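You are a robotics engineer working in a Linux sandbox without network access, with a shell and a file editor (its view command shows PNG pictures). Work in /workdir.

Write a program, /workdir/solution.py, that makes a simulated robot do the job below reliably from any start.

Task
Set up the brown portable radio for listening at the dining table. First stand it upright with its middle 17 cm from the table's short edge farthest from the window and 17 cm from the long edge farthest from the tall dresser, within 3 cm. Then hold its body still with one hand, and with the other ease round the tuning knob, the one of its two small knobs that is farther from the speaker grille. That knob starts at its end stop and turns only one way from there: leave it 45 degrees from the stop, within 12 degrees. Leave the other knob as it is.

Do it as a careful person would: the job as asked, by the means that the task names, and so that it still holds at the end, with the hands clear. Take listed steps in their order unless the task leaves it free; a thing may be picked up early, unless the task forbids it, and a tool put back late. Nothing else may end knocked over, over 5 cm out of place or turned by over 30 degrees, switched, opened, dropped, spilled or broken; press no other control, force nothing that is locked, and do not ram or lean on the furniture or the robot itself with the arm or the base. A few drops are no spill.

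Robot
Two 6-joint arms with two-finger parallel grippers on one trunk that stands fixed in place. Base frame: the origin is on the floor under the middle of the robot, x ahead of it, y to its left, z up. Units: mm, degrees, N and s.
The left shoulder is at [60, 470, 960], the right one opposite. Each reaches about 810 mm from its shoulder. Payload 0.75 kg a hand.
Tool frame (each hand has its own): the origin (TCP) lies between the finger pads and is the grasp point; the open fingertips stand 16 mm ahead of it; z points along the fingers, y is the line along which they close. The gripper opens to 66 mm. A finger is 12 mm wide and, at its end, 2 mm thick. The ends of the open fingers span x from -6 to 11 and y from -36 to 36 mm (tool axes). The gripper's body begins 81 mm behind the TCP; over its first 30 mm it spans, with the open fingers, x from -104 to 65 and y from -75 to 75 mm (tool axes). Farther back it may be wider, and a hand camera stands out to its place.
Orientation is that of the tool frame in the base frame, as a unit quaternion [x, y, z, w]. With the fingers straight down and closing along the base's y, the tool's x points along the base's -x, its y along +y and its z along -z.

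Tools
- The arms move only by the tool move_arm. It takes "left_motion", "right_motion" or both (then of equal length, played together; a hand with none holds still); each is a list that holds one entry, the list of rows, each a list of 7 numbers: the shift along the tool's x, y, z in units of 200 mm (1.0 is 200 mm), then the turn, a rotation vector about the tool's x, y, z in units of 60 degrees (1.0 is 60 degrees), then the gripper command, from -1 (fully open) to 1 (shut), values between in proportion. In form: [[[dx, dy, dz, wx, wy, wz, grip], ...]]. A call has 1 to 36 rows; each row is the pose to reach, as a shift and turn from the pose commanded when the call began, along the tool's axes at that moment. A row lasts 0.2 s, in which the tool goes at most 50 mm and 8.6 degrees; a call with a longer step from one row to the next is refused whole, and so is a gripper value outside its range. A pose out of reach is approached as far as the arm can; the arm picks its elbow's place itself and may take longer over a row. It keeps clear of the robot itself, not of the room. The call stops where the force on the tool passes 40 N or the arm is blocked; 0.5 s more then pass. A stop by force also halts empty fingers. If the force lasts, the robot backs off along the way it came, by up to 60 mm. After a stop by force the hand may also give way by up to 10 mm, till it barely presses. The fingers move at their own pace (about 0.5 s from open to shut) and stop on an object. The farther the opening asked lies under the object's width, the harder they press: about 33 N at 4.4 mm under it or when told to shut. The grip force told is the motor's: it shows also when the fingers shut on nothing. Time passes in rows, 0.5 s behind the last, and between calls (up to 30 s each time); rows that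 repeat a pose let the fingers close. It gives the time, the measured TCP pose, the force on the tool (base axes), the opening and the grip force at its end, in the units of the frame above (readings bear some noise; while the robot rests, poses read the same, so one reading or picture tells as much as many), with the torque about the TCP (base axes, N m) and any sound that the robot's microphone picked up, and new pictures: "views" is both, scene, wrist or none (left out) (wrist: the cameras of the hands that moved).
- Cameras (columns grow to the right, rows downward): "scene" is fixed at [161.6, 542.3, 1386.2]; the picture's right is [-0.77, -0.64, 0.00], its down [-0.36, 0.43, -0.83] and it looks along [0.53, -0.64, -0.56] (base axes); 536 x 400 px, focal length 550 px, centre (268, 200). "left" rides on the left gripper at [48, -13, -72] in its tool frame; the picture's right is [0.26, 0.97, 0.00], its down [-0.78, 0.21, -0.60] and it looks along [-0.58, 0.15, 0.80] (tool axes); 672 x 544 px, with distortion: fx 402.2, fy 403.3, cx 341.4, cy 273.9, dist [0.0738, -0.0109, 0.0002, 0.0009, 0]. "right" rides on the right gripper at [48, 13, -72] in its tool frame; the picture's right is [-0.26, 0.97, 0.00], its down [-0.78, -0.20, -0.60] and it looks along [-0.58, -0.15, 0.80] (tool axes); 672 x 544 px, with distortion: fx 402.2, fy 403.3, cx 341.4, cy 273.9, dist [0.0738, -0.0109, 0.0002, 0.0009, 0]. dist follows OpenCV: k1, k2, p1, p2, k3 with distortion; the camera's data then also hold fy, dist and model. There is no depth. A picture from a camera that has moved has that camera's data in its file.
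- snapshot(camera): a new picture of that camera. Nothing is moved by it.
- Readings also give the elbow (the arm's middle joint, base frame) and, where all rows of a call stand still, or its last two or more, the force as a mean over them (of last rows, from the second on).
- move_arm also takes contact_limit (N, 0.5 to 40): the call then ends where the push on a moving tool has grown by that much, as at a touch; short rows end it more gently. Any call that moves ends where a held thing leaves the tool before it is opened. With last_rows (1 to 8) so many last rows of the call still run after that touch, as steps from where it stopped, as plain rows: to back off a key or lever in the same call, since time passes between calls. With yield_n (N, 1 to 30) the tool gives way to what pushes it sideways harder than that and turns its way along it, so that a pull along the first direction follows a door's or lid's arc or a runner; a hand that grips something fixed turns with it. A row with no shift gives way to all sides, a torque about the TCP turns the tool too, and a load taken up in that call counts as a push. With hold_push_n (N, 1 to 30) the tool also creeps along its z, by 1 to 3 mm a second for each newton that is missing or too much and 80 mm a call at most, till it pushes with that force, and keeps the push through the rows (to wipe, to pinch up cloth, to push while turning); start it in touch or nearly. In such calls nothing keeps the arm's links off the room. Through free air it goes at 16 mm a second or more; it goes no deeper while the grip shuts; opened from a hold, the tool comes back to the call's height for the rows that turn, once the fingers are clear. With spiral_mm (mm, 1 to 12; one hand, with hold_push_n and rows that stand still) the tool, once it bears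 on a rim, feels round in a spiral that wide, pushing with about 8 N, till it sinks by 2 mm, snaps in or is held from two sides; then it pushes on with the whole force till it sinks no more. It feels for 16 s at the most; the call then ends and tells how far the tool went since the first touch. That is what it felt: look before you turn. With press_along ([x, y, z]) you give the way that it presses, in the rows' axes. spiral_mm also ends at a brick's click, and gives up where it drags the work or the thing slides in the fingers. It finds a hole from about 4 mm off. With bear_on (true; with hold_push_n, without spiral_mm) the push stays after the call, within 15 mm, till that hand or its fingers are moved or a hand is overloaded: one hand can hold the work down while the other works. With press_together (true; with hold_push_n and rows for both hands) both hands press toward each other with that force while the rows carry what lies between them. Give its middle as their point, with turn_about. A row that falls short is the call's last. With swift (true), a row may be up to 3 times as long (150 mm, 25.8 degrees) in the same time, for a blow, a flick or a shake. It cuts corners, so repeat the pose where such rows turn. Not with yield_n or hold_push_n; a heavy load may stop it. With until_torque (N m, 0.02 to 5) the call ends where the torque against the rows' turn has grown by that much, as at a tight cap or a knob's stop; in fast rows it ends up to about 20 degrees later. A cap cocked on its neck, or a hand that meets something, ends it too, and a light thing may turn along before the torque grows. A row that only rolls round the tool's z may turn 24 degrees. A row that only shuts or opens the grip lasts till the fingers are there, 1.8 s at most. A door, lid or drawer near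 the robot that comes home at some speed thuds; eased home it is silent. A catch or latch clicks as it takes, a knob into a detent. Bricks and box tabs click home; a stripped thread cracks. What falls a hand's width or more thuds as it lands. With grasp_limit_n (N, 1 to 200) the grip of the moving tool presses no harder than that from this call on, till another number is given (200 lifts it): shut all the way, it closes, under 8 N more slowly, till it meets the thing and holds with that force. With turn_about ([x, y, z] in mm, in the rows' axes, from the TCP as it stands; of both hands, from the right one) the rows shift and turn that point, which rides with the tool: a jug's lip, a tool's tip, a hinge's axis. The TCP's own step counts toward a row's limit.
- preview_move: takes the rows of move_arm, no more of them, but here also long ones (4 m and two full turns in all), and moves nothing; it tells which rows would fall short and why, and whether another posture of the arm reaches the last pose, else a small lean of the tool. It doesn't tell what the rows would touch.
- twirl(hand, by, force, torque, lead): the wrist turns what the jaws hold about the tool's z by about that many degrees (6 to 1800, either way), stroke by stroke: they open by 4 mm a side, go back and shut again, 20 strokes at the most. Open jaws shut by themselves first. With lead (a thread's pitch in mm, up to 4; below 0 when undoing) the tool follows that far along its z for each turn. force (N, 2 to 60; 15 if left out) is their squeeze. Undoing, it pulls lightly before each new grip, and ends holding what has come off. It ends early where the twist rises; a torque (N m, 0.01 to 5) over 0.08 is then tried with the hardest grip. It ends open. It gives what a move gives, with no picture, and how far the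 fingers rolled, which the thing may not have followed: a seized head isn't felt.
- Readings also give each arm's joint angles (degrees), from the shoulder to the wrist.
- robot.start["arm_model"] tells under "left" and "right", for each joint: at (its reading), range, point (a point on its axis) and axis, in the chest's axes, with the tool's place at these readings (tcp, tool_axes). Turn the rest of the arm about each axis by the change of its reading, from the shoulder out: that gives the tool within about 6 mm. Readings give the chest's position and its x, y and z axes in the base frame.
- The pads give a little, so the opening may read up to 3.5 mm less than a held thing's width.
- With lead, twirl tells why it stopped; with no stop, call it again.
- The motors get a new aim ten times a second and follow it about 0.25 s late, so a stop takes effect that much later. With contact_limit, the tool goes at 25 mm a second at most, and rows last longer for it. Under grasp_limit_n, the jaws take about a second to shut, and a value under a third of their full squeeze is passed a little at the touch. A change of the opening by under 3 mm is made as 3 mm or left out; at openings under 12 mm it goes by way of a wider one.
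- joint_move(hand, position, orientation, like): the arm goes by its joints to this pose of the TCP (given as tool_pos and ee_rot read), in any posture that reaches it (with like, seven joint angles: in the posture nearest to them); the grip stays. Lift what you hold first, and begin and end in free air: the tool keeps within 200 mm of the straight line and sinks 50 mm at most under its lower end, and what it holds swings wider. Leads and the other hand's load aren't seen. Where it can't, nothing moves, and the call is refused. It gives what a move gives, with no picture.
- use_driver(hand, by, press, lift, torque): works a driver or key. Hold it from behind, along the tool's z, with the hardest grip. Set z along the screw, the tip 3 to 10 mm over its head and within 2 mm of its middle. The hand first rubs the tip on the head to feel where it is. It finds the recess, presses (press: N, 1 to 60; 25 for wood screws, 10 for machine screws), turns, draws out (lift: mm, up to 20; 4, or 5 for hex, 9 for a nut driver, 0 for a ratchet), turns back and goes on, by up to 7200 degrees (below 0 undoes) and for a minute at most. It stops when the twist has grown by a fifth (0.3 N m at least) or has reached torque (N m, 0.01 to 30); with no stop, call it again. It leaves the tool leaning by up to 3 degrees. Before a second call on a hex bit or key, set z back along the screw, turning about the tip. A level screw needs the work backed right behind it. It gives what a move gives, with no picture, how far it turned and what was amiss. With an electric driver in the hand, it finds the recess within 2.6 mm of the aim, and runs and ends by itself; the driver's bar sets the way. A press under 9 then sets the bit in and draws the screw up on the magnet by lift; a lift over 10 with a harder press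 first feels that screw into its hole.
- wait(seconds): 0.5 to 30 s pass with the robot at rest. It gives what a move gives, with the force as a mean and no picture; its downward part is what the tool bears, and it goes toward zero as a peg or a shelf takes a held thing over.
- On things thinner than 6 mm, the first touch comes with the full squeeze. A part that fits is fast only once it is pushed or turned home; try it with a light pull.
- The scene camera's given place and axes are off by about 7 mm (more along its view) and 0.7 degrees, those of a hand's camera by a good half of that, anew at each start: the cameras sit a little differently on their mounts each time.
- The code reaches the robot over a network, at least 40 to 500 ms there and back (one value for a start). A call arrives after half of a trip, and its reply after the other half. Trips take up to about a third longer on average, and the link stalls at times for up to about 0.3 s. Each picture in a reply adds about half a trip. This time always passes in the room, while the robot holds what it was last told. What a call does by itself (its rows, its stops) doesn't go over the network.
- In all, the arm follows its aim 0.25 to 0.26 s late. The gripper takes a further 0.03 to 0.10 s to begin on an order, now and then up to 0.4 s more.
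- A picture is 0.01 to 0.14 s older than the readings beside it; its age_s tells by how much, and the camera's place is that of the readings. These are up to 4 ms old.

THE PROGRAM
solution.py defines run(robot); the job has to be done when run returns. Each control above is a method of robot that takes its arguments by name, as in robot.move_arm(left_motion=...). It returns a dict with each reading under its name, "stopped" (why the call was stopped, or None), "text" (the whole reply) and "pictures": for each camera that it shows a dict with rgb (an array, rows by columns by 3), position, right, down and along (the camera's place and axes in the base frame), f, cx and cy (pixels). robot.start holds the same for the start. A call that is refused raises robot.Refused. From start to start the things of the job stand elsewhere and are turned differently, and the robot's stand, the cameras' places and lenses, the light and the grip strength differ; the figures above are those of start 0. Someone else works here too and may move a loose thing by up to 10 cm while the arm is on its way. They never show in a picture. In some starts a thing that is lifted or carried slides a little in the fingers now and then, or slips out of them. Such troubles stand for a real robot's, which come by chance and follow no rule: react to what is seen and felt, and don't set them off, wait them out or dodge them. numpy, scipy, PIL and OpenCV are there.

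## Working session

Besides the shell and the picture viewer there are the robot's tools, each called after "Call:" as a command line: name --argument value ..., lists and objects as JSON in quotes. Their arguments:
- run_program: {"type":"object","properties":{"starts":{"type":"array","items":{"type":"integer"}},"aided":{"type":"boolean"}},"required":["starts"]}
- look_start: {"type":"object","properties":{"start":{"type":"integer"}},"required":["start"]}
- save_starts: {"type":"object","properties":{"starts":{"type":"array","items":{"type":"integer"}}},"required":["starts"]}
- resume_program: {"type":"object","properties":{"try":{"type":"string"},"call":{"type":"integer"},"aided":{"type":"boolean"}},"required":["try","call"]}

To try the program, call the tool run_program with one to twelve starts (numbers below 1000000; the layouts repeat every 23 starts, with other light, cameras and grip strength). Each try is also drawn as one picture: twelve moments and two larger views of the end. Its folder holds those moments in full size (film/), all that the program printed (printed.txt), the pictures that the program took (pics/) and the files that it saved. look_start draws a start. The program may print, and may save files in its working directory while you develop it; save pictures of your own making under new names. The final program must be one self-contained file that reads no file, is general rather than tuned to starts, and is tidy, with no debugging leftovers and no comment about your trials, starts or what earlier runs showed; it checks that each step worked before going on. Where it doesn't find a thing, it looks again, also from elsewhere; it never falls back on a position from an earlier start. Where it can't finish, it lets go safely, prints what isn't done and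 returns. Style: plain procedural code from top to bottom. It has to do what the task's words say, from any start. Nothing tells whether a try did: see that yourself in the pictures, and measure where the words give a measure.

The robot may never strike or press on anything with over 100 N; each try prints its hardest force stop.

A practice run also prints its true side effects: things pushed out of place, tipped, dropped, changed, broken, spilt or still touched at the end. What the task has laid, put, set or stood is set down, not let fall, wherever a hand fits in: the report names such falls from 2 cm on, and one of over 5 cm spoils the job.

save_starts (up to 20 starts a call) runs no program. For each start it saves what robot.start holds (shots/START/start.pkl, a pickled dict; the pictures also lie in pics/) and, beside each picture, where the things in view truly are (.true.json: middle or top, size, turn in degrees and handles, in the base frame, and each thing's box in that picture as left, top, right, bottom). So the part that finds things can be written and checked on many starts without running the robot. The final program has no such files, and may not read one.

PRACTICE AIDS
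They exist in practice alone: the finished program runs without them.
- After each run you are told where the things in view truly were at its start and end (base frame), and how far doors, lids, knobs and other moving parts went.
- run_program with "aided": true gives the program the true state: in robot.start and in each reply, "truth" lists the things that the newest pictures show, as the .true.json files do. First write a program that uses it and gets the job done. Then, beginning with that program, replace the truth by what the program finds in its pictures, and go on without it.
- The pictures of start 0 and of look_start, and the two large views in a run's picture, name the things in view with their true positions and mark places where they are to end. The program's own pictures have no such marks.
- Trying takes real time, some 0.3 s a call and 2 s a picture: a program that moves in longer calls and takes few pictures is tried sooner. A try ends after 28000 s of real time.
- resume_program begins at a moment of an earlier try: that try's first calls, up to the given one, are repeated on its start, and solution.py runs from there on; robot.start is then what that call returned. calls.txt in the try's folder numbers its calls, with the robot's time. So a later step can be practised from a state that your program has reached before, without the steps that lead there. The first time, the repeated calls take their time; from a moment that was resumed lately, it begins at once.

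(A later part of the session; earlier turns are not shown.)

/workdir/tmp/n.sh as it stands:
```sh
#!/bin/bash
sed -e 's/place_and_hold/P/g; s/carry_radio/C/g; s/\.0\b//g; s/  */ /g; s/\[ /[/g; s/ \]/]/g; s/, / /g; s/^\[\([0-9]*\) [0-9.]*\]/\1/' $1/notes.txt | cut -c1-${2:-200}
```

Call:
run_program --starts '[402,407,414,406,416,419,420,421,422,423,424,429]' --aided true

```text
start 402: the program ran to its end; ended at 152 s after 91 calls; force stops 0; side effects: none; picture: runs/044_start402/film.png
truly, at the start (base frame, mm): radio middle [581.0, -3.0, 856.0], turned -90.0 degrees; dining table top [1096.0, 247.0, 760.0], turned -135.0 degrees; radio tuning knob middle [529.0, -102.0, 816.0], turned to 0.0 degrees (shut 0.0, open 270.0); radio volume knob middle [529.0, -55.0, 816.0], turned to 0.0 degrees (shut 0.0, open 270.0)
truly, at the end (base frame, mm): radio middle [492.0, 40.0, 856.0], turned -48.0 degrees; radio tuning knob middle [520.0, -68.0, 816.0], turned to 46.0 degrees (shut 0.0, open 270.0)
truly, parts that move: radio tuning knob turns from 0 (shut) to 270 (open) degrees: 0 at the start, 0 to 46 on the way, 46 at the end; radio volume knob turns from 0 (shut) to 270 (open) degrees: 0 at the start, 0 to 0.1 on the way, 0 at the end
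Done: the radio stands 2 mm from its place, with its tuning knob turned.

start 407: the program ran to its end; ended at 158 s after 92 calls; force stops 0; side effects: none; picture: runs/044_start407/film.png
truly, at the start (base frame, mm): radio middle [636.0, 170.0, 856.0], turned -90.0 degrees; dining table top [1096.0, 318.0, 760.0], turned -135.0 degrees; radio tuning knob middle [585.0, 72.0, 816.0], turned to 0.0 degrees (shut 0.0, open 270.0)
truly, at the end (base frame, mm): radio middle [485.0, 108.0, 856.0], turned -62.0 degrees; dining table top [1096.0, 318.0, 760.0], turned -135.0 degrees; radio tuning knob middle [486.0, -4.0, 816.0], turned to 45.2 degrees (shut 0.0, open 270.0)
truly, parts that move: radio tuning knob turns from 0 (shut) to 270 (open) degrees: 0 at the start, 0 to 45.2 on the way, 45.2 at the end; radio volume knob turns from 0 (shut) to 270 (open) degrees: 0 at the start, 0 to 0 on the way, 0 at the end
Done: the radio stands 3 mm from its place, with its tuning knob turned.

start 414: the program ran to its end; ended at 168 s after 94 calls; force stops 0; side effects: none; picture: runs/044_start414/film.png
truly, at the start (base frame, mm): radio middle [600.0, 59.0, 856.0], turned -90.0 degrees; dining table top [1096.0, 318.0, 760.0], turned -135.0 degrees; radio tuning knob middle [548.0, -40.0, 816.0], turned to 0.0 degrees (shut 0.0, open 270.0); radio volume knob middle [548.0, 7.0, 816.0], turned to 0.0 degrees (shut 0.0, open 270.0)
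truly, at the end (base frame, mm): radio middle [497.0, 107.0, 856.0], turned -41.0 degrees; radio tuning knob middle [537.0, 3.0, 816.0], turned to 45.2 degrees (shut 0.0, open 270.0)
truly, parts that move: radio tuning knob turns from 0 (shut) to 270 (open) degrees: 0 at the start, 0 to 45.2 on the way, 45.2 at the end; radio volume knob turns from 0 (shut) to 270 (open) degrees: 0 at the start, 0 to 0 on the way, 0 at the end
Done: the radio stands 9 mm from its place, with its tuning knob turned.

start 406: the program ran to its end; ended at 400 s after 214 calls; force stops 0; side effects: none; picture: runs/044_start406/film.png
truly, at the start (base frame, mm): radio middle [567.0, 22.0, 856.0], turned -90.0 degrees; radio tuning knob middle [516.0, -77.0, 816.0], turned to 0.0 degrees (shut 0.0, open 270.0); radio volume knob middle [516.0, -30.0, 816.0], turned to 0.0 degrees (shut 0.0, open 270.0)
truly, at the end (base frame, mm): radio middle [458.0, -132.0, 856.0], turned -53.0 degrees; radio tuning knob middle [476.0, -242.0, 816.0], turned to 45.6 degrees (shut 0.0, open 270.0); radio volume knob middle [448.0, -205.0, 816.0], turned to 0.0 degrees (shut 0.0, open 270.0)
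truly, parts that move: radio tuning knob turns from 0 (shut) to 270 (open) degrees: 0 at the start, 0 to 45.8 on the way, 45.6 at the end; radio volume knob turns from 0 (shut) to 270 (open) degrees: 0 at the start, 0 to 0 on the way, 0 at the end
Done: the radio stands 7 mm from its place, with its tuning knob turned.

start 416: the program ran to its end; ended at 141 s after 94 calls; force stops 0; side effects: none; picture: runs/044_start416/film.png
truly, at the start (base frame, mm): radio middle [600.0, -22.0, 856.0], turned -90.0 degrees; dining table top [1061.0, 283.0, 760.0], turned -135.0 degrees; radio tuning knob middle [548.0, -121.0, 816.0], turned to 0.0 degrees (shut 0.0, open 270.0); radio volume knob middle [548.0, -74.0, 816.0], turned to 0.0 degrees (shut 0.0, open 270.0)
truly, at the end (base frame, mm): radio middle [455.0, 81.0, 856.0], turned -51.0 degrees; radio tuning knob middle [476.0, -28.0, 816.0], turned to 44.8 degrees (shut 0.0, open 270.0)
truly, parts that move: radio tuning knob turns from 0 (shut) to 270 (open) degrees: 0 at the start, 0 to 44.8 on the way, 44.8 at the end; radio volume knob turns from 0 (shut) to 270 (open) degrees: 0 at the start, 0 to 0 on the way, 0 at the end
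Done: the radio stands 6 mm from its place, with its tuning knob turned.

start 419: the program ran to its end; ended at 142 s after 89 calls; force stops 0; side effects: none; picture: runs/044_start419/film.png
truly, at the start (base frame, mm): radio middle [520.0, -13.0, 856.0], turned -90.0 degrees; dining table top [1061.0, 283.0, 760.0], turned -135.0 degrees; radio tuning knob middle [468.0, -112.0, 816.0], turned to 0.0 degrees (shut 0.0, open 270.0); radio volume knob middle [468.0, -65.0, 816.0], turned to 0.0 degrees (shut 0.0, open 270.0); cordless phone middle [729.0, -332.0, 773.0], turned -95.0 degrees
truly, at the end (base frame, mm): radio middle [452.0, 80.0, 856.0], turned -62.0 degrees; dining table top [1061.0, 283.0, 760.0], turned -135.0 degrees; radio tuning knob middle [453.0, -32.0, 816.0], turned to 45.5 degrees (shut 0.0, open 270.0)
truly, parts that move: radio tuning knob turns from 0 (shut) to 270 (open) degrees: 0 at the start, 0 to 45.5 on the way, 45.5 at the end; radio volume knob turns from 0 (shut) to 270 (open) degrees: 0 at the start, 0 to 0 on the way, 0 at the end
Done: the radio stands 5 mm from its place, with its tuning knob turned.

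start 420: the program ran to its end; ended at 185 s after 127 calls; force stops 0; side effects: none; picture: runs/044_start420/film.png
truly, at the start (base frame, mm): radio middle [455.0, 110.0, 856.0], turned -90.0 degrees; dining table top [1061.0, 212.0, 760.0], turned -135.0 degrees; radio tuning knob middle [404.0, 11.0, 816.0], turned to 0.0 degrees (shut 0.0, open 270.0); radio volume knob middle [404.0, 58.0, 816.0], turned to 0.0 degrees (shut 0.0, open 270.0)
truly, at the end (base frame, mm): radio middle [460.0, 3.0, 856.0], turned -75.0 degrees; radio tuning knob middle [436.0, -106.0, 816.0], turned to 46.0 degrees (shut 0.0, open 270.0)
truly, parts that move: radio tuning knob turns from 0 (shut) to 270 (open) degrees: 0 at the start, 0 to 46 on the way, 46 at the end; radio volume knob turns from 0 (shut) to 270 (open) degrees: 0 at the start, 0 to 0 on the way, 0 at the end
Done: the radio stands 3 mm from its place, with its tuning knob turned.

start 421: the program ran to its end; ended at 142 s after 90 calls; force stops 0; side effects: none; picture: runs/044_start421/film.png
truly, at the start (base frame, mm): radio middle [455.0, -18.0, 856.0], turned -90.0 degrees; dining table top [1061.0, 283.0, 760.0], turned -135.0 degrees; radio tuning knob middle [404.0, -116.0, 816.0], turned to 0.0 degrees (shut 0.0, open 270.0); radio volume knob middle [404.0, -70.0, 816.0], turned to 0.0 degrees (shut 0.0, open 270.0)
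truly, at the end (base frame, mm): radio middle [453.0, 74.0, 856.0], turned -55.0 degrees; dining table top [1061.0, 283.0, 760.0], turned -135.0 degrees; radio tuning knob middle [467.0, -36.0, 816.0], turned to 46.5 degrees (shut 0.0, open 270.0)
truly, parts that move: radio tuning knob turns from 0 (shut) to 270 (open) degrees: 0 at the start, 0 to 46.5 on the way, 46.5 at the end; radio volume knob turns from 0 (shut) to 270 (open) degrees: 0 at the start, 0 to 0 on the way, 0 at the end
Done: the radio stands 3 mm from its place, with its tuning knob turned.

start 422: the program ran to its end; ended at 201 s after 104 calls; force stops 0; side effects: none; picture: runs/044_start422/film.png
truly, at the start (base frame, mm): radio middle [523.0, 237.0, 856.0], turned -90.0 degrees; dining table top [1096.0, 318.0, 760.0], turned -135.0 degrees; radio tuning knob middle [472.0, 138.0, 816.0], turned to 0.0 degrees (shut 0.0, open 270.0); radio volume knob middle [472.0, 185.0, 816.0], turned to 0.0 degrees (shut 0.0, open 270.0)
truly, at the end (base frame, mm): radio middle [489.0, 106.0, 856.0], turned -66.0 degrees; radio tuning knob middle [483.0, -5.0, 816.0], turned to 42.8 degrees (shut 0.0, open 270.0)
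truly, parts that move: radio tuning knob turns from 0 (shut) to 270 (open) degrees: 0 at the start, 0 to 49.8 on the way, 42.8 at the end; radio volume knob turns from 0 (shut) to 270 (open) degrees: 0 at the start, 0 to 0 on the way, 0 at the end
Done: the radio stands 1 mm from its place, with its tuning knob turned.

start 423: the program ran to its end; ended at 151 s after 88 calls; force stops 0; side effects: none; picture: runs/044_start423/film.png
truly, at the start (base frame, mm): radio middle [456.0, -1.0, 856.0], turned -90.0 degrees; radio tuning knob middle [405.0, -100.0, 816.0], turned to 0.0 degrees (shut 0.0, open 270.0); radio volume knob middle [405.0, -53.0, 816.0], turned to 0.0 degrees (shut 0.0, open 270.0)
truly, at the end (base frame, mm): radio middle [519.0, 5.0, 856.0], turned -63.0 degrees; radio tuning knob middle [517.0, -106.0, 816.0], turned to 42.1 degrees (shut 0.0, open 270.0)
truly, parts that move: radio tuning knob turns from 0 (shut) to 270 (open) degrees: 0 at the start, 0 to 42.1 on the way, 42.1 at the end; radio volume knob turns from 0 (shut) to 270 (open) degrees: 0 at the start, 0 to 0 on the way, 0 at the end
Done: the radio stands 5 mm from its place, with its tuning knob turned.

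start 424: the program ran to its end; ended at 184 s after 127 calls; force stops 0; side effects: none; picture: runs/044_start424/film.png
truly, at the start (base frame, mm): radio middle [600.0, 216.0, 856.0], turned -90.0 degrees; dining table top [1061.0, 283.0, 760.0], turned -135.0 degrees; radio tuning knob middle [549.0, 118.0, 816.0], turned to 0.0 degrees (shut 0.0, open 270.0); radio volume knob middle [549.0, 164.0, 816.0], turned to 0.0 degrees (shut 0.0, open 270.0)
truly, at the end (base frame, mm): radio middle [461.0, 70.0, 856.0], turned -75.0 degrees; dining table top [1061.0, 283.0, 760.0], turned -135.0 degrees; radio tuning knob middle [437.0, -39.0, 816.0], turned to 45.0 degrees (shut 0.0, open 270.0)
truly, parts that move: radio tuning knob turns from 0 (shut) to 270 (open) degrees: 0 at the start, 0 to 45 on the way, 45 at the end; radio volume knob turns from 0 (shut) to 270 (open) degrees: 0 at the start, 0 to 0 on the way, 0 at the end
Done: the radio stands 6 mm from its place, with its tuning knob turned.

start 429: the program ran to its end; ended at 510 s after 355 calls; force stops 0; side effects: none; picture: runs/044_start429/film.png
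truly, at the start (base frame, mm): radio middle [567.0, 22.0, 856.0], turned -90.0 degrees; dining table top [1061.0, 71.0, 760.0], turned -135.0 degrees; radio tuning knob middle [516.0, -77.0, 816.0], turned to 0.0 degrees (shut 0.0, open 270.0); radio volume knob middle [516.0, -30.0, 816.0], turned to 0.0 degrees (shut 0.0, open 270.0)
truly, at the end (base frame, mm): radio middle [460.0, -135.0, 856.0], turned -59.0 degrees; radio tuning knob middle [467.0, -246.0, 816.0], turned to 45.7 degrees (shut 0.0, open 270.0); radio volume knob middle [443.0, -206.0, 816.0], turned to 0.0 degrees (shut 0.0, open 270.0)
truly, parts that move: radio tuning knob turns from 0 (shut) to 270 (open) degrees: 0 at the start, 0 to 45.7 on the way, 45.7 at the end; radio volume knob turns from 0 (shut) to 270 (open) degrees: 0 at the start, 0 to 0 on the way, 0 at the end
Done: the radio stands 6 mm from its place, with its tuning knob turned.
```

```bash
cd /workdir && for d in runs/044*; do echo $d; grep -hE "\] (top|shift|hold|plan|askew|survey) ?" $d/notes.txt | cut -c1-140; done
```

```text
runs/044_start402
[7 7.1] survey [589.7  37.4] 1.77 goal [497.   74.3] off [ 92.7 -36.8]
[7 7.1] plan 76.06 left [50 20] [497.   74.3] 45.00
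[11 17.8] top above left 36 0.55 -0.04 -0.07
[11 17.8] shift [-0. -0. -0.] [-0. -0. -0.]
[16 23.1] top grip left 34 0.47 [ 2.1 -0.  -1. ]
[49 72.5] survey [474.6  71.8] 46.32 goal [470.8  65.1] off [3.8 6.7]
[53 81.7] top above left 82 0.75 20.51 -6.71
[53 81.7] shift [14. 15. -0.] [-0.  20.5 -0.1]
[58 87.0] top grip left 65 0.63 [ -5.1  -3.6 -15.7]
[63 95.4] hold [ 0.4  0.2 -1.1] True
[91 151.3] survey [491.6  80.3] 45.01 goal [493.   79.2] off [-1.3  1. ]
runs/044_start406
[7 9.7] survey [572.8  25.8] -0.17 goal [ 459.1 -134.5] off [113.8 160.2]
[7 9.7] plan 108.24 left [60 10] [519.1 -54.5] -20.00
[11 21.8] top above left 42 0.98 -0.48 -0.72
[11 21.8] shift [-0.4  0.  -0.3] [-0.  -0.5 -0.2]
[16 27.9] top grip left 47 0.55 [-1.6 -4.2 -3.1]
[44 76.5] survey [518.3 -69.3] -21.85 goal [ 454.8 -144.2] off [63.5 74.9]
[44 76.5] plan 61.97 right [ 0 35] [ 454.8 -144.2] 27.50
[48 88.2] top above right 70 0.81 -9.19 -3.92
[48 88.2] shift [ 8.5 -3.5 -0. ] [-0.  -9.2 -0. ]
[54 95.9] top grip right 48 0.54 [1.7 0.3 2. ]
[96 169.3] survey [ 459.4 -118.6] 28.05 goal [ 462.3 -131.9] off [-2.9 13.3]
[96 169.3] plan 47.76 right [ 15 -10] [ 462.3 -131.9] 20.00
[100 181.7] top above right 75 0.83 -0.97 -7.30
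[100 181.7] shift [0.9 0.5 0.1] [-0.  -1.   0.2]
[105 187.7] top grip right 62 0.69 [-0.8 -2.   2.9]
[126 223.3] survey [ 463.  -113.5] 29.24 goal [ 462.4 -132.4] off [ 0.6 18.9]
[126 223.3] plan 56.21 right [10 20] [ 462.4 -132.4] 37.50
[130 234.8] top above right 74 0.89 -5.57 -5.58
[130 234.8] shift [4.9 2.7 0.4] [ 0.2 -5.6  0.6]
[135 241.1] top grip right 78 0.82 [ 4.3 -0.9  0.2]
[163 288.7] survey [ 462.6 -124.6] 37.08 goal [ 461.4 -131.9] off [1.1 7.3]
[167 301.8] top above left 69 0.75 6.86 -1.94
[167 301.8] shift [5.4 4.2 0. ] [0.  6.9 0. ]
[173 310.0] top grip left 49 0.82 [-3.1  1.8  0.7]
[178 320.0] hold [ 0.8 -3.1 -3.2] True
[214 398.1] survey [ 462.4 -124.6] 37.11 goal [ 461.4 -131.8] off [1.  7.2]
runs/044_start407
[7 7.1] survey [641.8 171. ] 0.04 goal [491.6 109.2] off [150.2  61.8]
[7 7.1] plan 47.52 left [50  5] [491.6 109.2] 30.00
[11 18.4] top above left 54 0.92 -2.31 -8.10
[11 18.4] shift [-2.3  0.  -1.1] [-0.1 -2.3 -1.1]
[16 24.2] top grip left 52 0.72 [ 0.1 -0.4 -2.8]
[50 74.2] survey [492.8 108. ] 28.20 goal [494.9 108.8] off [-2.1 -0.7]
[54 83.8] top above left 87 0.78 7.49 -12.19
[54 83.8] shift [6.4 3.9 1.1] [ 0.   7.5 -1.2]
[59 89.6] top grip left 54 0.50 [ 0.3  2.  -4.9]
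[64 98.4] hold [-0.  -0.5 -3.7] True
[92 156.8] survey [493.1 107.4] 27.86 goal [494.9 109.1] off [-1.8 -1.7]
runs/044_start414
[7 7.2] survey [597.   56.4] 0.02 goal [483.7 106.4] off [113.3 -49.9]
[7 7.2] plan 76.93 left [50 15] [483.7 106.4] 50.00
[11 17.6] top above left 44 0.75 -1.00 -5.01
[11 17.6] shift [-1.   0.  -0.5] [-0.1 -1.  -0.4]
[16 23.5] top grip left 47 0.69 [-0.   0.1 -9.9]
[50 78.2] survey [495.5 103.3] 48.42 goal [486.5 104.6] off [ 8.9 -1.3]
[54 88.2] top above left 97 0.87 -2.09 -9.78
[54 88.2] shift [-1.4 -1.6  0. ] [ 0.  -2.1  0. ]
[59 93.9] top grip left 58 0.55 [-1.2  1.3 -4.6]
[64 103.0] hold [-1.7 -1.1 -4.6] True
[94 166.1] survey [495.1 103.1] 48.44 goal [486.3 104.7] off [ 8.8 -1.6]
runs/044_start416
[7 6.4] survey [596.4 -24.4] -0.21 goal [449.5  72.3] off [146.9 -96.6]
[7 6.4] plan 76.46 right [40 35] [449.5  72.3] 37.50
[11 16.3] top above right 27 0.38 3.08 -2.15
[17 22.2] top grip right 44 0.45 [-1.1  4.   1.1]
[52 67.4] survey [454.8  85.4] 38.61 goal [454.6  78.2] off [0.2 7.1]
[56 75.5] top above left 95 0.88 -0.51 -5.39
[56 75.5] shift [-0.4 -0.3 -0. ] [-0.  -0.5 -0. ]
[61 80.0] top grip left 68 0.64 [ 0.1  1.4 -2.6]
[66 87.3] hold [-0.3  0.5 -2. ] True
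[94 140.5] survey [452.7  87.4] 39.11 goal [453.3  81.2] off [-0.6  6.2]
runs/044_start419
[7 7.0] survey [512.5  -8.3] 0.60 goal [444.2  79.8] off [ 68.3 -88.1]
[7 7.0] plan 47.20 right [50 10] [444.2  79.8] 27.50
[11 16.1] top above right 46 0.71 1.93 1.57
[11 16.1] shift [-1.9 -0.  -0.9] [-0.2  1.9 -0.9]
[16 21.1] top grip right 42 0.61 [-3.9  0.7 -0.4]
[45 63.3] survey [444.7  86.1] 28.84 goal [448.3  81.1] off [-3.6  5. ]
[49 71.4] top above left 105 0.95 -5.76 -8.64
[49 71.4] shift [-5.  -2.8  0. ] [ 0.  -5.8  0. ]
[56 79.4] top grip left 58 0.55 [ 1.8  1.9 -6.1]
[61 87.3] hold [ 1.5 -0.8 -3.9] True
[89 141.1] survey [445.2  86.2] 28.72 goal [448.   82.1] off [-2.8  4.1]
runs/044_start420
[7 5.9] survey [454.3 106.3] -0.64 goal [454.4  -3.8] off [ -0.1 110. ]
[7 5.9] plan 89.48 right [50 30] [514.4  56.2] 30.00
[11 15.6] top above right 55 0.87 0.61 1.60
[11 15.6] shift [-0.6 -0.  -0.3] [-0.1  0.6 -0.2]
[16 20.2] top grip right 43 0.56 [ 0.4  1.3 -5.5]
[44 59.6] survey [506.1  66.1] 32.17 goal [455.4   5.1] off [50.7 61. ]
[44 59.6] plan 42.62 left [25 25] [455.4   5.1] 15.00
[48 67.6] top above left 66 0.81 1.08 -6.88
[48 67.6] shift [0.9 0.6 0.2] [0.1 1.1 0.3]
[55 74.7] top grip left 65 0.67 [ 0.9  1.2 -4.4]
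[83 110.1] survey [458.8   1.8] 14.82 goal [454.7   0.7] off [4.1 1.1]
[87 118.4] top above left 86 0.77 1.29 -7.49
[87 118.4] shift [ 1.2  0.3 -0. ] [-0.   1.3 -0. ]
[94 125.6] top grip left 76 0.72 [ 1.7  0.2 -4.2]
[99 133.1] hold [-0.1 -0.1 -1.4] True
[127 184.9] survey [458.6   1.7] 14.77 goal [455.2   1. ] off [3.4 0.7]
runs/044_start421
[7 6.7] survey [458.7 -13. ] -0.22 goal [457.3  78.3] off [  1.4 -91.3]
[7 6.7] plan 51.11 left [45 15] [457.3  78.3] 37.50
[11 15.8] top above left 70 0.81 4.11 -1.35
[11 15.8] shift [ 4.2 -0.1  1.6] [0.4 4.1 1.7]
[17 22.2] top grip left 20 0.38 [-0.2 -1.9  0.7]
[45 62.0] survey [456.4  82.4] 35.02 goal [459.4  82.9] off [-3.  -0.5]
[49 70.5] top above left 102 0.91 4.02 -11.18
[49 70.5] shift [3.2 2.4 0.1] [-0.   4.  -0.2]
[54 75.3] top grip left 59 0.56 [-3.7  1.6 -5.8]
[59 82.8] hold [-1.4 -1.2 -4.8] True
[90 140.9] survey [456.4  82.2] 34.98 goal [458.8  83.7] off [-2.5 -1.5]
runs/044_start422
[7 8.2] survey [537.8 218.7] -1.60 goal [499.8  86.4] off [ 38.  132.3]
[7 8.2] plan 23.79 left [ 0 25] [499.8  86.4] 22.50
[11 20.2] top above left 68 0.74 0.51 -5.30
[11 20.2] shift [ 0.5 -0.   0. ] [0.  0.5 0. ]
[16 26.8] top grip left 73 0.81 [ 3.3  0.5 -0.1]
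[47 79.4] survey [500.   91.7] 23.06 goal [500.7  91. ] off [-0.7  0.7]
[51 90.8] top above left 96 0.86 -3.36 -1.54
[51 90.8] shift [-3.1 -1.3 -0. ] [-0.  -3.4 -0. ]
[56 97.3] top grip left 65 0.61 [ 3.1  3.8 -2.3]
[61 107.6] hold [-1.  -2.3 -0.1] True
[104 198.6] survey [500.3  90. ] 23.10 goal [500.7  90.8] off [-0.4 -0.8]
runs/044_start423
[7 7.2] survey [461.7   4.4] -0.64 goal [531.2   5.7] off [-69.4  -1.3]
[7 7.2] plan 55.08 right [50  5] [531.2   5.7] 25.00
[11 16.9] top above right 60 0.98 -5.73 1.75
[11 16.9] shift [ 5.7 -0.   2.7] [ 0.2 -5.7  2.6]
[16 22.5] top grip right 41 0.84 [ 1.2 -1.6  1.2]
[43 64.3] survey [530.6  21.4] 26.70 goal [533.5  22.1] off [-2.9 -0.7]
[47 74.0] top above left 80 0.74 4.05 -7.50
[47 74.0] shift [3.6 1.8 0. ] [0. 4. 0.]
[55 83.9] top grip left 70 0.67 [-1.   3.  -2.8]
[60 92.4] hold [-0.3  1.9 -1.4] True
[88 149.9] survey [527.2  14.2] 26.91 goal [532.4  12.8] off [-5.2  1.3]
runs/044_start424
[7 6.4] survey [612.3 221.6] -0.26 goal [464.3  74.1] off [148.  147.5]
[7 6.4] plan 30.99 left [30 10] [464.3  74.1] 22.50
[11 15.9] top above left 79 0.93 3.27 -4.68
[11 15.9] shift [ 3.3 -0.1  0.8] [0.2 3.3 1. ]
[16 20.4] top grip left 50 0.69 [ 1.3  0.3 -0.5]
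[53 65.4] survey [452.5  85.3] 22.48 goal [466.5  84.3] off [-14.    0.9]
[53 65.4] plan 31.20 left [25  5] [466.5  84.3] 15.00
[57 73.2] top above left 66 0.77 4.80 -6.72
[57 73.2] shift [4.5 1.9 0.9] [0.1 4.8 1.2]
[63 79.3] top grip left 60 0.65 [ 0.  -0.5 -3.6]
[84 108.7] survey [469.9  80.6] 15.23 goal [465.4  81.8] off [ 4.5 -1.2]
[88 116.8] top above left 82 0.75 5.27 -11.16
[88 116.8] shift [5.1 1.5 0.2] [ 0.   5.3 -0.2]
[93 121.4] top grip left 75 0.70 [ 1.1  1.1 -6.8]
[98 128.7] hold [-0.2  0.5 -3.6] True
[127 183.7] survey [470.9  81.1] 15.46 goal [465.4  83.1] off [ 5.5 -2. ]
runs/044_start429
[7 6.4] survey [571.7  15.1] -1.17 goal [ 455.6 -142.3] off [116.1 157.5]
[7 6.4] plan 119.17 left [55 10] [515.6 -62.3] -20.00
[11 15.4] top above left 41 0.89 -3.14 -4.94
[11 15.4] shift [-3.   0.1 -1.7] [-0.3 -3.1 -1.5]
[17 21.4] top grip left 53 0.59 [-0.9 -0.9 -0.8]
[44 58.9] survey [515.6 -64.4] -20.34 goal [ 452.3 -148.7] off [63.3 84.2]
[44 58.9] plan 67.12 right [ 0 35] [ 452.3 -148.7] 32.50
[48 68.1] top above right 91 0.99 -5.85 -3.99
[48 68.1] shift [ 5.5 -2.  -0. ] [-0.  -5.9 -0. ]
[53 72.8] top grip right 59 0.63 [ 2.6 -0.2 -1.9]
[95 129.8] survey [ 446.6 -143.7] 32.68 goal [ 460.2 -140.8] off [-13.5  -2.9]
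[95 129.8] plan 49.21 right [ 0 20] [ 460.2 -140.8] 22.50
[99 139.2] top above right 86 0.98 -5.21 -9.29
[99 139.2] shift [4.4 2.8 0. ] [ 0.  -5.2  0. ]
[105 145.1] top grip right 69 0.82 [-4.6 -1.1 -2.3]
[127 174.7] survey [ 456.1 -127. ] 23.12 goal [ 445.  -119.2] off [11.1 -7.8]
[127 174.7] plan 35.57 right [10 -5] [ 445.  -119.2] 20.00
[131 183.3] top above right 92 1.00 -1.16 -5.43
[131 183.3] shift [1.1 0.5 0.1] [-0.  -1.2  0.1]
[136 187.8] top grip right 68 0.76 [-1.7 -2.7 -2.7]
[165 226.4] survey [ 449.1 -118.2] 20.14 goal [ 461.4 -138. ] off [-12.3  19.8]
[165 226.4] plan 42.26 right [ 5 10] [ 461.4 -138. ] 25.00
[169 235.1] top above right 90 0.96 -2.23 -8.25
[169 235.1] shift [2.1 0.8 0.1] [ 0.  -2.2  0.1]
[174 239.7] top grip right 69 0.80 [-2.6 -2.5 -1.7]
[200 274.5] survey [ 456.7 -129.1] 27.03 goal [ 458.5 -143.3] off [-1.9 14.2]
[204 283.1] top above left 83 0.79 7.99 -12.24
[204 283.1] shift [6.7 4.4 0.8] [-0.   8.  -1.2]
[209 288.1] top grip left 20 0.33 [-0.3  1.3  1.3]
[218 301.3] hold [  5.3 -13.5  -1.5] True
[227 315.6] survey [ 459.  -126.4] 26.65 goal [ 443.9 -122.2] off [15.1 -4.3]
[227 315.6] plan 40.10 right [ 15 -10] [ 443.9 -122.2] 20.00
[231 324.6] top above right 88 0.94 -3.20 -2.80
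[231 324.6] shift [2.9 1.5 0.3] [-0.1 -3.2  0.5]
[236 329.1] top grip right 70 0.75 [-1.4 -2.2 -0.5]
[266 369.8] survey [ 447.5 -118.8] 20.29 goal [ 461.  -138.5] off [-13.5  19.6]
[266 369.8] plan 42.71 right [5 5] [ 461.  -138.5] 30.00
[270 378.6] top above right 85 0.89 -0.83 -9.51
[270 378.6] shift [0.8 0.3 0. ] [ 0.  -0.8  0. ]
[275 383.1] top grip right 70 0.81 [-2.4 -3.5 -2. ]
[303 421.0] survey [ 461.5 -141. ] 30.49 goal [ 454.9 -146.5] off [6.6 5.5]
[307 429.3] top above left 84 0.79 4.70 -15.12
[307 429.3] shift [2.5 5.1 2.6] [-0.   4.7 -4.1]
[313 435.4] top grip left 31 0.52 [1.1 1.9 0.3]
[319 444.5] hold [-0.1 -3.6 -0.9] True
[355 509.6] survey [ 464.3 -137.5] 30.33 goal [ 459.6 -141. ] off [4.6 3.5]
```

```bash
cd /workdir && grep -E "\] (corner|survey|search|locate|goal)|truth" runs/044_start429/notes.txt | awk '/truth/{t=$0; next} /survey/{print t} {print}' | cut -c1-170
```

```text
[7 6.4] search scene sure 113 0.88 seen off [572.6  17.3 763.4] [ 0.   0.2 -1.1]
[7 6.4] search left sure 103 0.88 seen off [574.   26.1 758. ] [ 0.9  0.1 -0.8]
[7 6.4] search right sure 100 0.93 seen off [557.2   0.9 734.8] [-0.7  3.1 -1.9]
[7 6.4] locate [-0.1 -0.2 -0.1 -0.2 -0.4 -0.1  0.2  0.6  0.2]
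[7 6.4] corner [29. 99.] [ 29. 102.] 0.99
[7 6.4]    truth [567.0, 22.0, 856.0] 0.00 0 760.00 [567.0, 22.0, 944.0] [0.0]
[7 6.4] survey [571.7  15.1] -1.17 goal [ 455.6 -142.3] off [116.1 157.5]
[44 58.9] search scene sure 96 0.75 seen off [516.2 -65.  764.2] [  0.5   0.  -20.4]
[44 58.9] search left sure 121 0.95 seen off [518.1 -51.8 757.7] [  1.6  -0.1 -19.4]
[44 58.9] search right sure 115 0.92 seen off [502.1 -75.4 735.4] [ -1.3   4.1 -21.9]
[44 58.9] locate [-0.1  0.   0.   0.2 -0.1 -0.3 -0.2  0.1  0.5]
[44 58.9] corner [29. 78.] [ 29. 109.] 0.99
[44 58.9]    truth [514.0, -58.0, 856.0] -20.00 0 760.00 [514.0, -58.0, 944.0] [0.0]
[44 58.9] survey [515.6 -64.4] -20.34 goal [ 452.3 -148.7] off [63.3 84.2]
[87 119.0] search scene sure 125 0.98 seen off [ 445.9 -146.1  761.3] [-0.  -0.2 32.8]
[87 119.0] search left UNSURE 28 0.24 seen off [281.6 117.7 757.4] [ 0.3  0.2 10.8]
[87 119.0] search right sure 111 0.87 seen off [ 426.9 -157.5  741.4] [ 0.   4.  32.1]
[87 119.0] locate [-0.1 -0.1 -0.1  0.1  0.1  0.2]
[87 119.0] corner [ 0. 61.] [ 4. 67.] 1.00
[87 119.0] goal refused None
[91 123.9] search scene sure 126 0.98 seen off [ 446.  -146.2  761.3] [-0.  -0.2 32.8]
[91 123.9] search left UNSURE 40 0.40 seen off [356.3  69.4 750.9] [ -0.7   1.8 -45.7]
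[91 123.9] search right sure 110 0.86 seen off [ 424.3 -157.   747.5] [ 0.5  3.4 31.7]
[91 123.9] locate [-0.3 -0.2 -0.1  0.3  0.2  0.3]
[91 123.9] corner [ 18. 104.] [ 18. 116.] 1.00
[91 123.9] goal refused None
[95 129.8] search scene sure 125 0.98 seen off [ 446.1 -146.   761.2] [-0.  -0.2 32.8]
[95 129.8] search left UNSURE 32 0.36 seen off [292.1 208.4 753.1] [1.7 1.9 4.2]
[95 129.8] search right sure 111 0.87 seen off [ 428.4 -144.1  746.8] [ 0.9  4.1 32.2]
[95 129.8] locate [ 0.   0.2 -0.1 -0.  -0.2  0.1]
[95 129.8] corner [ 63. 125.] [ 63. 140.] 1.00
[95 129.8]    truth [442.0, -142.0, 856.0] 33.00 0 760.00 [442.0, -142.0, 944.0] [0.0, 0.0]
[95 129.8] survey [ 446.6 -143.7] 32.68 goal [ 460.2 -140.8] off [-13.5  -2.9]
[127 174.7] search scene sure 125 0.98 seen off [ 457.2 -130.1  761.2] [ 0.2 -0.  23.4]
[127 174.7] search left sure 112 0.88 seen off [ 453.2 -116.   758.9] [ 0.1  0.5 23. ]
[127 174.7] search right sure 118 0.92 seen off [ 439.6 -142.6  739.8] [-0.1  3.9 22.4]
[127 174.7] locate [-0.1  0.3 -0.2  0.  -1.   0.   0.1  0.7  0.2]
[127 174.7] corner [30. 44.] [ 30. 109.] 0.95
[127 174.7]    truth [453.0, -126.0, 856.0] 24.00 0 760.00 [453.0, -126.0, 944.0] [0.0, 0.0]
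[127 174.7] survey [ 456.1 -127. ] 23.12 goal [ 445.  -119.2] off [11.1 -7.8]
[157 216.6] search scene sure 121 0.95 seen off [ 449.  -121.3  761.6] [ 0.1 -0.2 20.4]
[157 216.6] search left sure 111 0.87 seen off [ 444.6 -104.4  763.3] [-0.1  0.1 20.3]
[157 216.6] search right sure 120 0.94 seen off [ 432.3 -132.1  740.4] [ 0.1  4.  19.7]
[157 216.6] locate [-0.1  0.3 -0.1  0.2 -1.1 -0.  -0.1  0.8  0.2]
[157 216.6] corner [28. 32.] [28. 87.] 0.93
[157 216.6] goal refused None
[161 221.0] search scene sure 122 0.95 seen off [ 449.  -121.2  761.5] [ 0.1 -0.1 20.4]
[161 221.0] search left sure 61 0.95 seen off [ 446.  -105.2  764.5] [ 0.2  0.1 20.7]
[161 221.0] search right sure 119 0.93 seen off [ 429.9 -133.1  743.7] [-0.2  3.9 19. ]
[161 221.0] locate [-0.2  0.3 -0.1  0.2 -0.8 -0.2  0.   0.5  0.4]
[161 221.0] corner [85. 59.] [ 85. 165.] 0.93
[161 221.0] goal refused None
[165 226.4] search scene sure 120 0.94 seen off [ 449.  -121.2  761.5] [ 0.1 -0.1 20.4]
[165 226.4] search left UNSURE 29 0.23 seen off [320.3 154.5 764. ] [-0.1 -1.2  0.1]
[165 226.4] search right sure 110 0.86 seen off [ 431.6 -120.2  747.1] [ 0.1  4.2 19.4]
[165 226.4] locate [ 0.   0.3 -0.2 -0.  -0.3  0.2]
[165 226.4] corner [127. 168.] [127. 173.] 0.98
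[165 226.4]    truth [445.0, -117.0, 856.0] 21.00 0 760.00 [445.0, -117.0, 944.0] [0.0, 0.0]
[165 226.4] survey [ 449.1 -118.2] 20.14 goal [ 461.4 -138. ] off [-12.3  19.8]
[196 270.2] search scene sure 126 0.98 seen off [ 458.6 -127.6  761.7] [ 0.  -0.2 27.1]
[196 270.2] search left sure 75 0.88 seen off [ 458.4 -115.7  756.1] [ 0.4  0.5 26.9]
[196 270.2] search right sure 116 0.91 seen off [ 440.6 -138.7  741.3] [ 0.1  3.7 26.2]
[196 270.2] locate [-0.   0.1 -0.3 -0.2 -0.7 -0.   0.2  0.6  0.2]
[196 270.2] corner [27. 43.] [ 27. 109.] 0.95
[196 270.2] goal refused None
[200 274.5] search scene sure 127 0.99 seen off [ 458.6 -127.5  761.6] [ 0.1 -0.2 27.2]
[200 274.5] search left UNSURE 39 1.00 seen off [ 453.8 -111.3  766.8] [ 0.1 -0.2 26.7]
[200 274.5] search right sure 113 0.88 seen off [ 438.7 -139.2  744.5] [ 0.1  3.6 25.8]
[200 274.5] locate [-0.2 -0.1 -0.1  0.2  0.1  0.4]
[200 274.5] corner [ 49. 116.] [ 49. 121.] 1.00
[200 274.5]    truth [455.0, -123.0, 856.0] 27.00 0 760.00 [455.0, -123.0, 944.0] [0.0, 0.0]
[200 274.5] survey [ 456.7 -129.1] 27.03 goal [ 458.5 -143.3] off [-1.9 14.2]
[227 315.6] search scene sure 123 0.96 seen off [ 459.  -127.7  761.5] [ 0.  -0.1 27. ]
[227 315.6] search left sure 71 0.88 seen off [ 459.6 -117.   754.9] [ 0.3  0.5 26.8]
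[227 315.6] search right sure 117 0.91 seen off [ 440.9 -140.2  741.3] [ 0.   3.9 25.9]
[227 315.6] locate [ 0.   0.1 -0.3 -0.2 -0.7 -0.   0.2  0.6  0.2]
[227 315.6] corner [30. 44.] [ 30. 109.] 0.95
[227 315.6]    truth [455.0, -123.0, 856.0] 27.00 0 760.00 [455.0, -123.0, 944.0] [0.0, 0.0]
[227 315.6] survey [ 459.  -126.4] 26.65 goal [ 443.9 -122.2] off [15.1 -4.3]
[258 359.7] search scene sure 124 0.97 seen off [ 447.4 -121.7  761.5] [ 0.1 -0.1 20.5]
[258 359.7] search left sure 111 0.87 seen off [ 444.9 -108.9  758.2] [ 0.   0.6 20.4]
[258 359.7] search right sure 119 0.93 seen off [ 430.5 -132.   740.1] [ 0.2  4.  19.8]
[258 359.7] locate [-0.   0.2 -0.1  0.  -0.9 -0.  -0.   0.7  0.2]
[258 359.7] corner [27. 33.] [27. 88.] 0.94
[258 359.7] goal refused None
[262 364.2] search scene sure 122 0.95 seen off [ 447.5 -121.6  761.4] [ 0.1 -0.1 20.5]
[262 364.2] search left sure 55 0.95 seen off [ 444.7 -103.9  764.7] [ 0.3 -0.1 20.9]
[262 364.2] search right sure 120 0.94 seen off [ 427.2 -131.9  743.1] [-0.2  3.9 19.5]
[262 364.2] locate [-0.2  0.3 -0.1  0.2 -0.9 -0.2  0.   0.6  0.3]
[262 364.2] corner [85. 55.] [ 85. 162.] 0.93
[262 364.2] goal refused None
[266 369.8] search scene sure 124 0.97 seen off [ 447.5 -121.6  761.4] [ 0.1 -0.1 20.5]
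[266 369.8] search left UNSURE 39 0.30 seen off [367.  218.3 759.6] [ -1.7  -2.2 -36.4]
[266 369.8] search right sure 112 0.88 seen off [ 429.2 -121.   746.5] [ 0.2  4.3 19.6]
[266 369.8] locate [-0.   0.2 -0.2  0.  -0.2  0.2]
[266 369.8] corner [125. 170.] [125. 175.] 0.98
[266 369.8]    truth [444.0, -117.0, 856.0] 21.00 0 760.00 [444.0, -117.0, 944.0] [0.0, 0.0]
[266 369.8] survey [ 447.5 -118.8] 20.29 goal [ 461.  -138.5] off [-13.5  19.6]
[299 416.4] search scene sure 126 0.98 seen off [ 464.6 -139.1  761.3] [ 0.  -0.1 30.6]
[299 416.4] search left UNSURE 32 0.25 seen off [295.   99.8 749.5] [ 2.3 -0.4 -0.1]
[299 416.4] search right sure 111 0.87 seen off [ 445.3 -148.7  742.5] [ 0.2  3.5 29.5]
[299 416.4] locate [-0.2 -0.1 -0.1  0.2  0.1  0.3]
[299 416.4] corner [ 0. 68.] [14. 73.] 1.00
[299 416.4] goal refused None
[303 421.0] search scene sure 126 0.98 seen off [ 464.6 -139.1  761.4] [ 0.1 -0.1 30.6]
[303 421.0] search left UNSURE 26 0.30 seen off [329.7  88.1 760.4] [ -1.3  -0.9 -13.8]
[303 421.0] search right sure 115 0.90 seen off [ 443.3 -150.8  746.1] [ 0.2  3.4 29.3]
[303 421.0] locate [-0.3 -0.2 -0.1  0.3  0.2  0.4]
[303 421.0] corner [ 21. 116.] [ 21. 124.] 1.00
[303 421.0]    truth [460.0, -135.0, 856.0] 31.00 0 760.00 [460.0, -135.0, 944.0] [0.0, 0.0]
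[303 421.0] survey [ 461.5 -141. ] 30.49 goal [ 454.9 -146.5] off [6.6 5.5]
[347 499.2] search scene sure 126 0.98 seen off [ 464.5 -139.5  761.3] [ 0.1 -0.1 30.6]
[347 499.2] search left UNSURE 29 0.27 seen off [278.7 128.3 755.4] [ 1.3  0.6 14.4]
[347 499.2] search right sure 111 0.87 seen off [ 445.6 -151.9  741.5] [-0.1  3.8 29.2]
[347 499.2] locate [-0.2 -0.1 -0.1  0.2  0.1  0.4]
[347 499.2] corner [ 0. 68.] [11. 73.] 1.00
[347 499.2] goal refused None
[351 503.9] search scene sure 124 0.97 seen off [ 464.6 -139.4  761.3] [ 0.  -0.1 30.6]
[351 503.9] search left UNSURE 31 0.32 seen off [331.1  63.1 763.2] [  0.2  -0.4 -24.2]
[351 503.9] search right sure 116 0.91 seen off [ 442.4 -151.9  745.4] [ 0.3  3.6 29.1]
[351 503.9] locate [-0.3 -0.2 -0.1  0.3  0.2  0.4]
[351 503.9] corner [ 17. 120.] [ 17. 128.] 1.00
[351 503.9] goal refused None
[355 509.6] search scene sure 123 0.96 seen off [ 464.5 -139.5  761.3] [ 0.  -0.1 30.5]
[355 509.6] search left UNSURE 31 0.35 seen off [292.4 205.5 749.4] [1.6 2.1 4.5]
[355 509.6] search right sure 108 0.84 seen off [ 446.8 -139.5  746.2] [ 0.6  3.9 29.7]
[355 509.6] locate [-0.   0.2 -0.2  0.  -0.2  0.2]
[355 509.6] corner [ 64. 154.] [ 64. 166.] 1.00
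[355 509.6]    truth [460.0, -135.0, 856.0] 31.00 0 760.00 [460.0, -135.0, 944.0] [45.7, 0.0]
[355 509.6] survey [ 464.3 -137.5] 30.33 goal [ 459.6 -141. ] off [4.6 3.5]
```

```bash
cd /workdir && bash tmp/n.sh runs/044_start429 230 | awk '$1>=136 && $1<=162' | grep -v "watch"; bash tmp/n.sh runs/044_start429 230 | awk '$1>=204 && $1<=223' | grep -v "watch"
```

```text
136 truth [453 -126 856] 24.00 0 760.00 [453 -126 944] [0 0]
136 top grip right 68 0.76 [-1.7 -2.7 -2.7]
137 set_opening<C r n=1 [455. -123. 944.] err [0. 0. 0.] 0 tau [-0.6 -3. 2.6] F10 lead [-0.1 -0.1 1.2] sag [-0.1 0.7 0.5] gap 11 q [44 32 64 -5 79 -66] 
138 hoist r n=2 [455. -123. 944.] err [-1.1 -0.7 -4.] 0.2 tau [-0.3 3.9 1.4] F26 lead [-0.1 1.7 0.1] sag [-0.1 0.7 0.5] gap 11 q [44 32 65 -5 79 -66] 
139 hoist r n=2 [453. -125. 949.] err [-2.1 -2.5 -4.8] 0.8 tau [0.2 7.5 -6.] F22 lead [-0. 2.7 -0.8] sag [-0.1 0.7 0.5] gap 11 q [44 32 64 -5 80 -66] 
140 hoist r n=2 [456. -123. 961.] err [0.2 -0.8 0.9] 0.1 tau [-0.5 7.2 -5.9] F23 lead [0. 2.5 -0.7] sag [-0.1 0.7 0.5] gap 11 q [44 32 61 -5 82 -66] 
141 hoist r n=2 [456. -123. 962.] err [0.6 -0.4 -1.1] 0.1 tau [0. 6.7 -5.9] F24 lead [0.1 2.5 -0.8] sag [-0.1 0.7 0.5] gap 11 q [44 32 61 -5 82 -66] 
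142 hoist r n=3 [446. -113. 963.] err [-0.1 0.3 -0.] 0.3 tau [0.1 8.3 -2.9] F18 lead [0.2 2.5 -0.9] sag [-0.1 0.7 0.5] gap 11 q [45 32 61 -6 83 -62] 
143 truth [447 -115 876] 21.00 0 779.00 [447 -115 964] [0 0]
144 hoist r n=2 [446. -113. 963.] err [0.9 1.5 3.4] 0.4 tau [0.6 5.6 -1.] F18 lead [0.1 1.8 -0.2] sag [-0.1 0.7 0.5] gap 11 q [45 32 61 -6 82 -62] 
145 hoist r n=2 [445. -114. 959.] err [0.1 0.4 0.9] 0.3 tau [-0.1 5.8 -1.1] F17 lead [0. 1.9 -0.2] sag [-0.1 0.7 0.5] gap 11 q [45 32 62 -6 82 -62] 
146 hoist r n=2 [445. -114. 957.] err [-0. 0.2 1.3] 0.3 tau [-0.2 5.3 -0.8] F17 lead [-0. 2. 0.1] sag [-0.1 0.7 0.5] gap 11 q [45 32 62 -6 82 -61] 
147 hoist r n=2 [445. -114. 952.] err [-0.2 0.4 -0.2] 0.2 tau [-0.1 6.3 -1.1] F19 lead [-0.1 2.2 0.1] sag [-0.1 0.7 0.5] gap 11 q [45 32 63 -6 81 -61] 
148 hoist r n=2 [445. -114. 948.] err [-0. 0.5 -0.] 0.2 tau [-0.1 5.7 -1.3] F15 lead [-0.1 2.1 0.1] sag [-0.1 0.7 0.5] gap 11 q [45 32 64 -6 80 -61] 
149 hoist r n=2 [444. -115. 945.] err [0.1 0. 0.4] 0.1 tau [-0.7 6.4 -1.1] F19 lead [-0. 2.3 0.2] sag [-0.1 0.7 0.5] gap 11 q [45 32 65 -6 79 -61] 
150 bear<let_go r n=2 [444. -115. 944.] err [-0.4 -0.1 -1.4] 0.3 tau [0.3 2.5 -1.5] F5 lead [-0.2 0.8 0.3] sag [-0.1 0.7 0.5] gap 11 q [45 32 65 -6 79 -61] 
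151 set_opening<let_go r n=1 [445. -116. 944.] err [0. 0. 0.] 0 tau [0.2 1.2 -0.8] F3 lead [-0.1 0.8 0.3] sag [-0.1 0.7 0.5] gap 34 q [45 32 65 -6 79 -61] 
152 let_go r n=8 [434. -115. 1001.] err [-0.8 -0.7 -0.5] 0.4 tau [0.1 4.4 -2.7] F9 lead [-0. 2.2 0.] sag [-0.1 0.4 0.6] gap 34 q [46 30 57 -6 89 -61] 
153 let_go r n=4 [406. -115. 1062.] err [1.2 -0.5 0.4] 0.5 tau [0.4 4.2 -2.7] F10 lead [0.1 2.1 -0.2] sag [-0.1 0.4 0.4] gap 34 q [49 27 52 -6 98 -60] 
154 look_round l n=15 [160. 221. 1150.] err [0.1 1.2 0.2] 0.4 tau [-0.3 1.9 1.8] F14 lead [0.6 0.3 -0.1] sag [0.7 -0.5 -0.5] gap 66 q [72 -25 98 -5 91 18] 
154 look_round r n=15 [157. -224. 1154.] err [-3.3 -4.1 4.] 1.4 tau [0.4 2.9 1.4] F15 lead [-0.6 0.6 0.1] sag [-0.7 -0.6 -0.2] gap 66 q [73 -26 99 -6 91 19] 
155 truth [445 -117 856] 21.00 0 760.00 [445 -117 944] [0 0]
156 truth [445 -117 856] 21.00 0 760.00 [445 -117 944] [0 0]
157 truth [445 -117 856] 21.00 0 760.00 [445 -117 944] [0 0]
157 search scene sure 121 0.95 seen off [449. -121.3 761.6] [0.1 -0.2 20.4]
157 search left sure 111 0.87 seen off [444.6 -104.4 763.3] [-0.1 0.1 20.3]
157 search right sure 120 0.94 seen off [432.3 -132.1 740.4] [0.1 4. 19.7]
157 locate [-0.1 0.3 -0.1 0.2 -1.1 -0. -0.1 0.8 0.2]
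157 corner [28. 32.] [28. 87.] 0.93
157 goal refused None
158 look_round l n=8 [192. 139. 1170.] err [2. -1.3 -0.2] 0.7 tau [-0.4 -1.4 -2.4] F19 lead [-0.1 -1. -0.9] sag [0.1 -0.4 -0.4] gap 66 q [77 -7 79 -15 95 48] 
158 look_round r n=8 [190. -139. 1165.] err [0. 0.8 -4.9] 1.2 tau [0.3 -1.2 -2.6] F19 lead [-0.4 -0.6 -0.6] sag [-0.5 -0.1 -0.1] gap 66 q [77 -6 79 -15 96 49] 
159 truth [445 -117 856] 21.00 0 760.00 [445 -117 944] [0 0]
160 truth [445 -117 856] 21.00 0 760.00 [445 -117 944] [0 0]
161 truth [445 -117 856] 21.00 0 760.00 [445 -117 944] [0 0]
161 search scene sure 122 0.95 seen off [449. -121.2 761.5] [0.1 -0.1 20.4]
161 search left sure 61 0.95 seen off [446. -105.2 764.5] [0.2 0.1 20.7]
161 search right sure 119 0.93 seen off [429.9 -133.1 743.7] [-0.2 3.9 19.]
161 locate [-0.2 0.3 -0.1 0.2 -0.8 -0.2 0. 0.5 0.4]
161 corner [85. 59.] [85. 165.] 0.93
161 goal refused None
162 look_round l n=11 [210. 302. 1172.] err [0.1 2. 2.1] 0.9 tau [0.2 2.7 1.4] F15 lead [-0.1 0.1 0.1] sag [-0.2 -1. -0.2] gap 66 q [45 -28 95 3 103 -18] 
162 look_round r n=11 [210. -301. 1171.] err [-0.1 -1.4 1.1] 1.1 tau [-0.3 2.5 1.4] F14 lead [-0.5 0.1 -0.1] sag [-0.4 -1. -0.4] gap 66 q [46 -28 96 3 102 -18] 
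204 truth [455 -123 856] 27.00 0 760.00 [455 -123 944] [0 0]
204 top above left 83 0.79 7.99 -12.24
204 shift [6.7 4.4 0.8] [-0. 8. -1.2]
205 reach l n=4 [420. -58. 975.] err [0.1 -0.9 1.2] 0.6 tau [-0.8 -2.5 1.8] F6 lead [-0.1 -0.5 0.4] sag [0.2 0.5 -0.] gap 34 q [53 29 79 21 24 -26] 
206 truth [455 -123 856] 27.00 0 760.00 [455 -123 944] [0 0]
207 reach l n=8 [436. -87. 946.] err [0.2 0.5 0.1] 0.5 tau [-0. -2.3 -2.3] F23 lead [-0.2 -0.7 -1.] sag [-0.2 0.2 -0.5] gap 34 q [54 37 70 19 24 -24] 
208 truth [455 -123 856] 27.00 0 760.00 [455 -123 944] [0 0]
209 truth [455 -123 856] 27.00 0 760.00 [455 -123 944] [0 0]
209 top grip left 20 0.33 [-0.3 1.3 1.3]
210 set_opening<hold_radio l n=1 [436. -87. 947.] err [0. 0. 0.] 0 tau [-0. -2.1 -2.4] F23 lead [-0.2 -0.6 -0.7] sag [-0.2 0.2 -0.5] gap 17 q [54 37 70 19 24 -23] 
211 hold_radio l n=5 [440. -103. 933.] err [-1.9 -2.2 0.8] 0.1 tau [-0.2 -1.6 -2.4] F24 lead [-0.1 -0.5 -0.6] sag [-0.2 0.2 -0.5] gap 17 q [54 41 65 17 26 -21] 
212 bear<hold_radio l n=2 [439. -104. 931.] err [-1.3 -1.4 -2.] 0.3 tau [-0.2 -6.7 1.5] F18 lead [-0. -1.7 0.5] sag [-0.2 0.2 -0.5] gap 17 q [54 42 64 16 26 -20] 
213 bear<hold_radio l n=2 [440. -108. 931.] err [0.6 -3.3 -0.1] 0.5 tau [0. -7.6 1.9] F20 lead [-0.1 -2.1 0.9] sag [-0.2 0.2 -0.5] gap 17 q [54 42 64 17 26 -21] 
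214 bear<hold_radio l n=2 [440. -109. 931.] err [0.6 -1.5 0.] 0.4 tau [-0.5 -8.3 1.9] F23 lead [-0.1 -2.4 0.8] sag [-0.2 0.2 -0.5] gap 17 q [55 43 63 16 26 -21] 
215 bear<hold_radio l n=2 [441. -111. 931.] err [1. -1.9 -0.1] 0.2 tau [-0.6 -8.8 1.7] F26 lead [-0.2 -2.2 1.1] sag [-0.2 0.2 -0.5] gap 17 q [55 43 62 16 26 -20] 
216 bear<hold_radio l n=2 [443. -114. 931.] err [1.3 -2.5 0.1] 0.3 tau [-0.7 -8.3 1.5] F25 lead [-0.2 -2.2 1.] sag [-0.2 0.2 -0.5] gap 17 q [55 44 61 16 26 -20] 
217 bear<hold_radio l n=2 [444. -116. 930.] err [1.2 -2.6 -0.3] 0.3 tau [-0.9 -9.5 2.3] F26 lead [-0.2 -2.1 1.1] sag [-0.2 0.2 -0.5] gap 17 q [55 44 60 16 26 -20] 
218 set_opening<hold_radio l n=1 [448. -114. 930.] err [0. 0. 0.] 0 tau [-1.6 -8.4 3.] F18 lead [-0.5 -2. 1.1] sag [-0.2 0.2 -0.5] gap 7 q [54 44 60 16 26 -20] 
218 hold [5.3 -13.5 -1.5] True
219 bear<let_go l n=2 [448. -115. 931.] err [0.3 -0.4 0.2] 0.4 tau [-0.8 -3. -2.5] F33 lead [-0.2 -0.3 0.3] sag [-0.2 0.2 -0.5] gap 7 q [54 45 60 16 27 -20] 
220 bear<let_go l n=2 [448. -115. 931.] err [0.1 -0.3 0.2] 0.2 tau [-0.4 -0.9 -3.8] F34 lead [-0.2 0.2 -0.5] sag [-0.2 0.2 -0.5] gap 7 q [54 45 60 16 27 -20] 
221 set_opening<let_go l n=1 [448. -115. 931.] err [0. 0. 0.] 0 tau [0.1 0.3 -0.3] F1 lead [-0.3 0.3 -0.3] sag [-0.2 0.2 -0.5] gap 34 q [54 45 60 16 27 -20] 
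222 let_go l n=7 [429. -83. 973.] err [1.1 -5.3 3.6] 1.1 tau [0.1 3.8 2.1] F27 lead [0.1 2.3 0.9] sag [0. 0.8 0.5] gap 34 q [54 34 72 18 25 -23] 
223 let_go l n=4 [400. -77. 1031.] err [1.2 -0. 0.7] 0.5 tau [-0.1 4.7 -2.8] F10 lead [-0.2 2.2 -0.2] sag [-0.1 0.3 0.4] gap 34 q [56 27 72 11 32 -14] 
```

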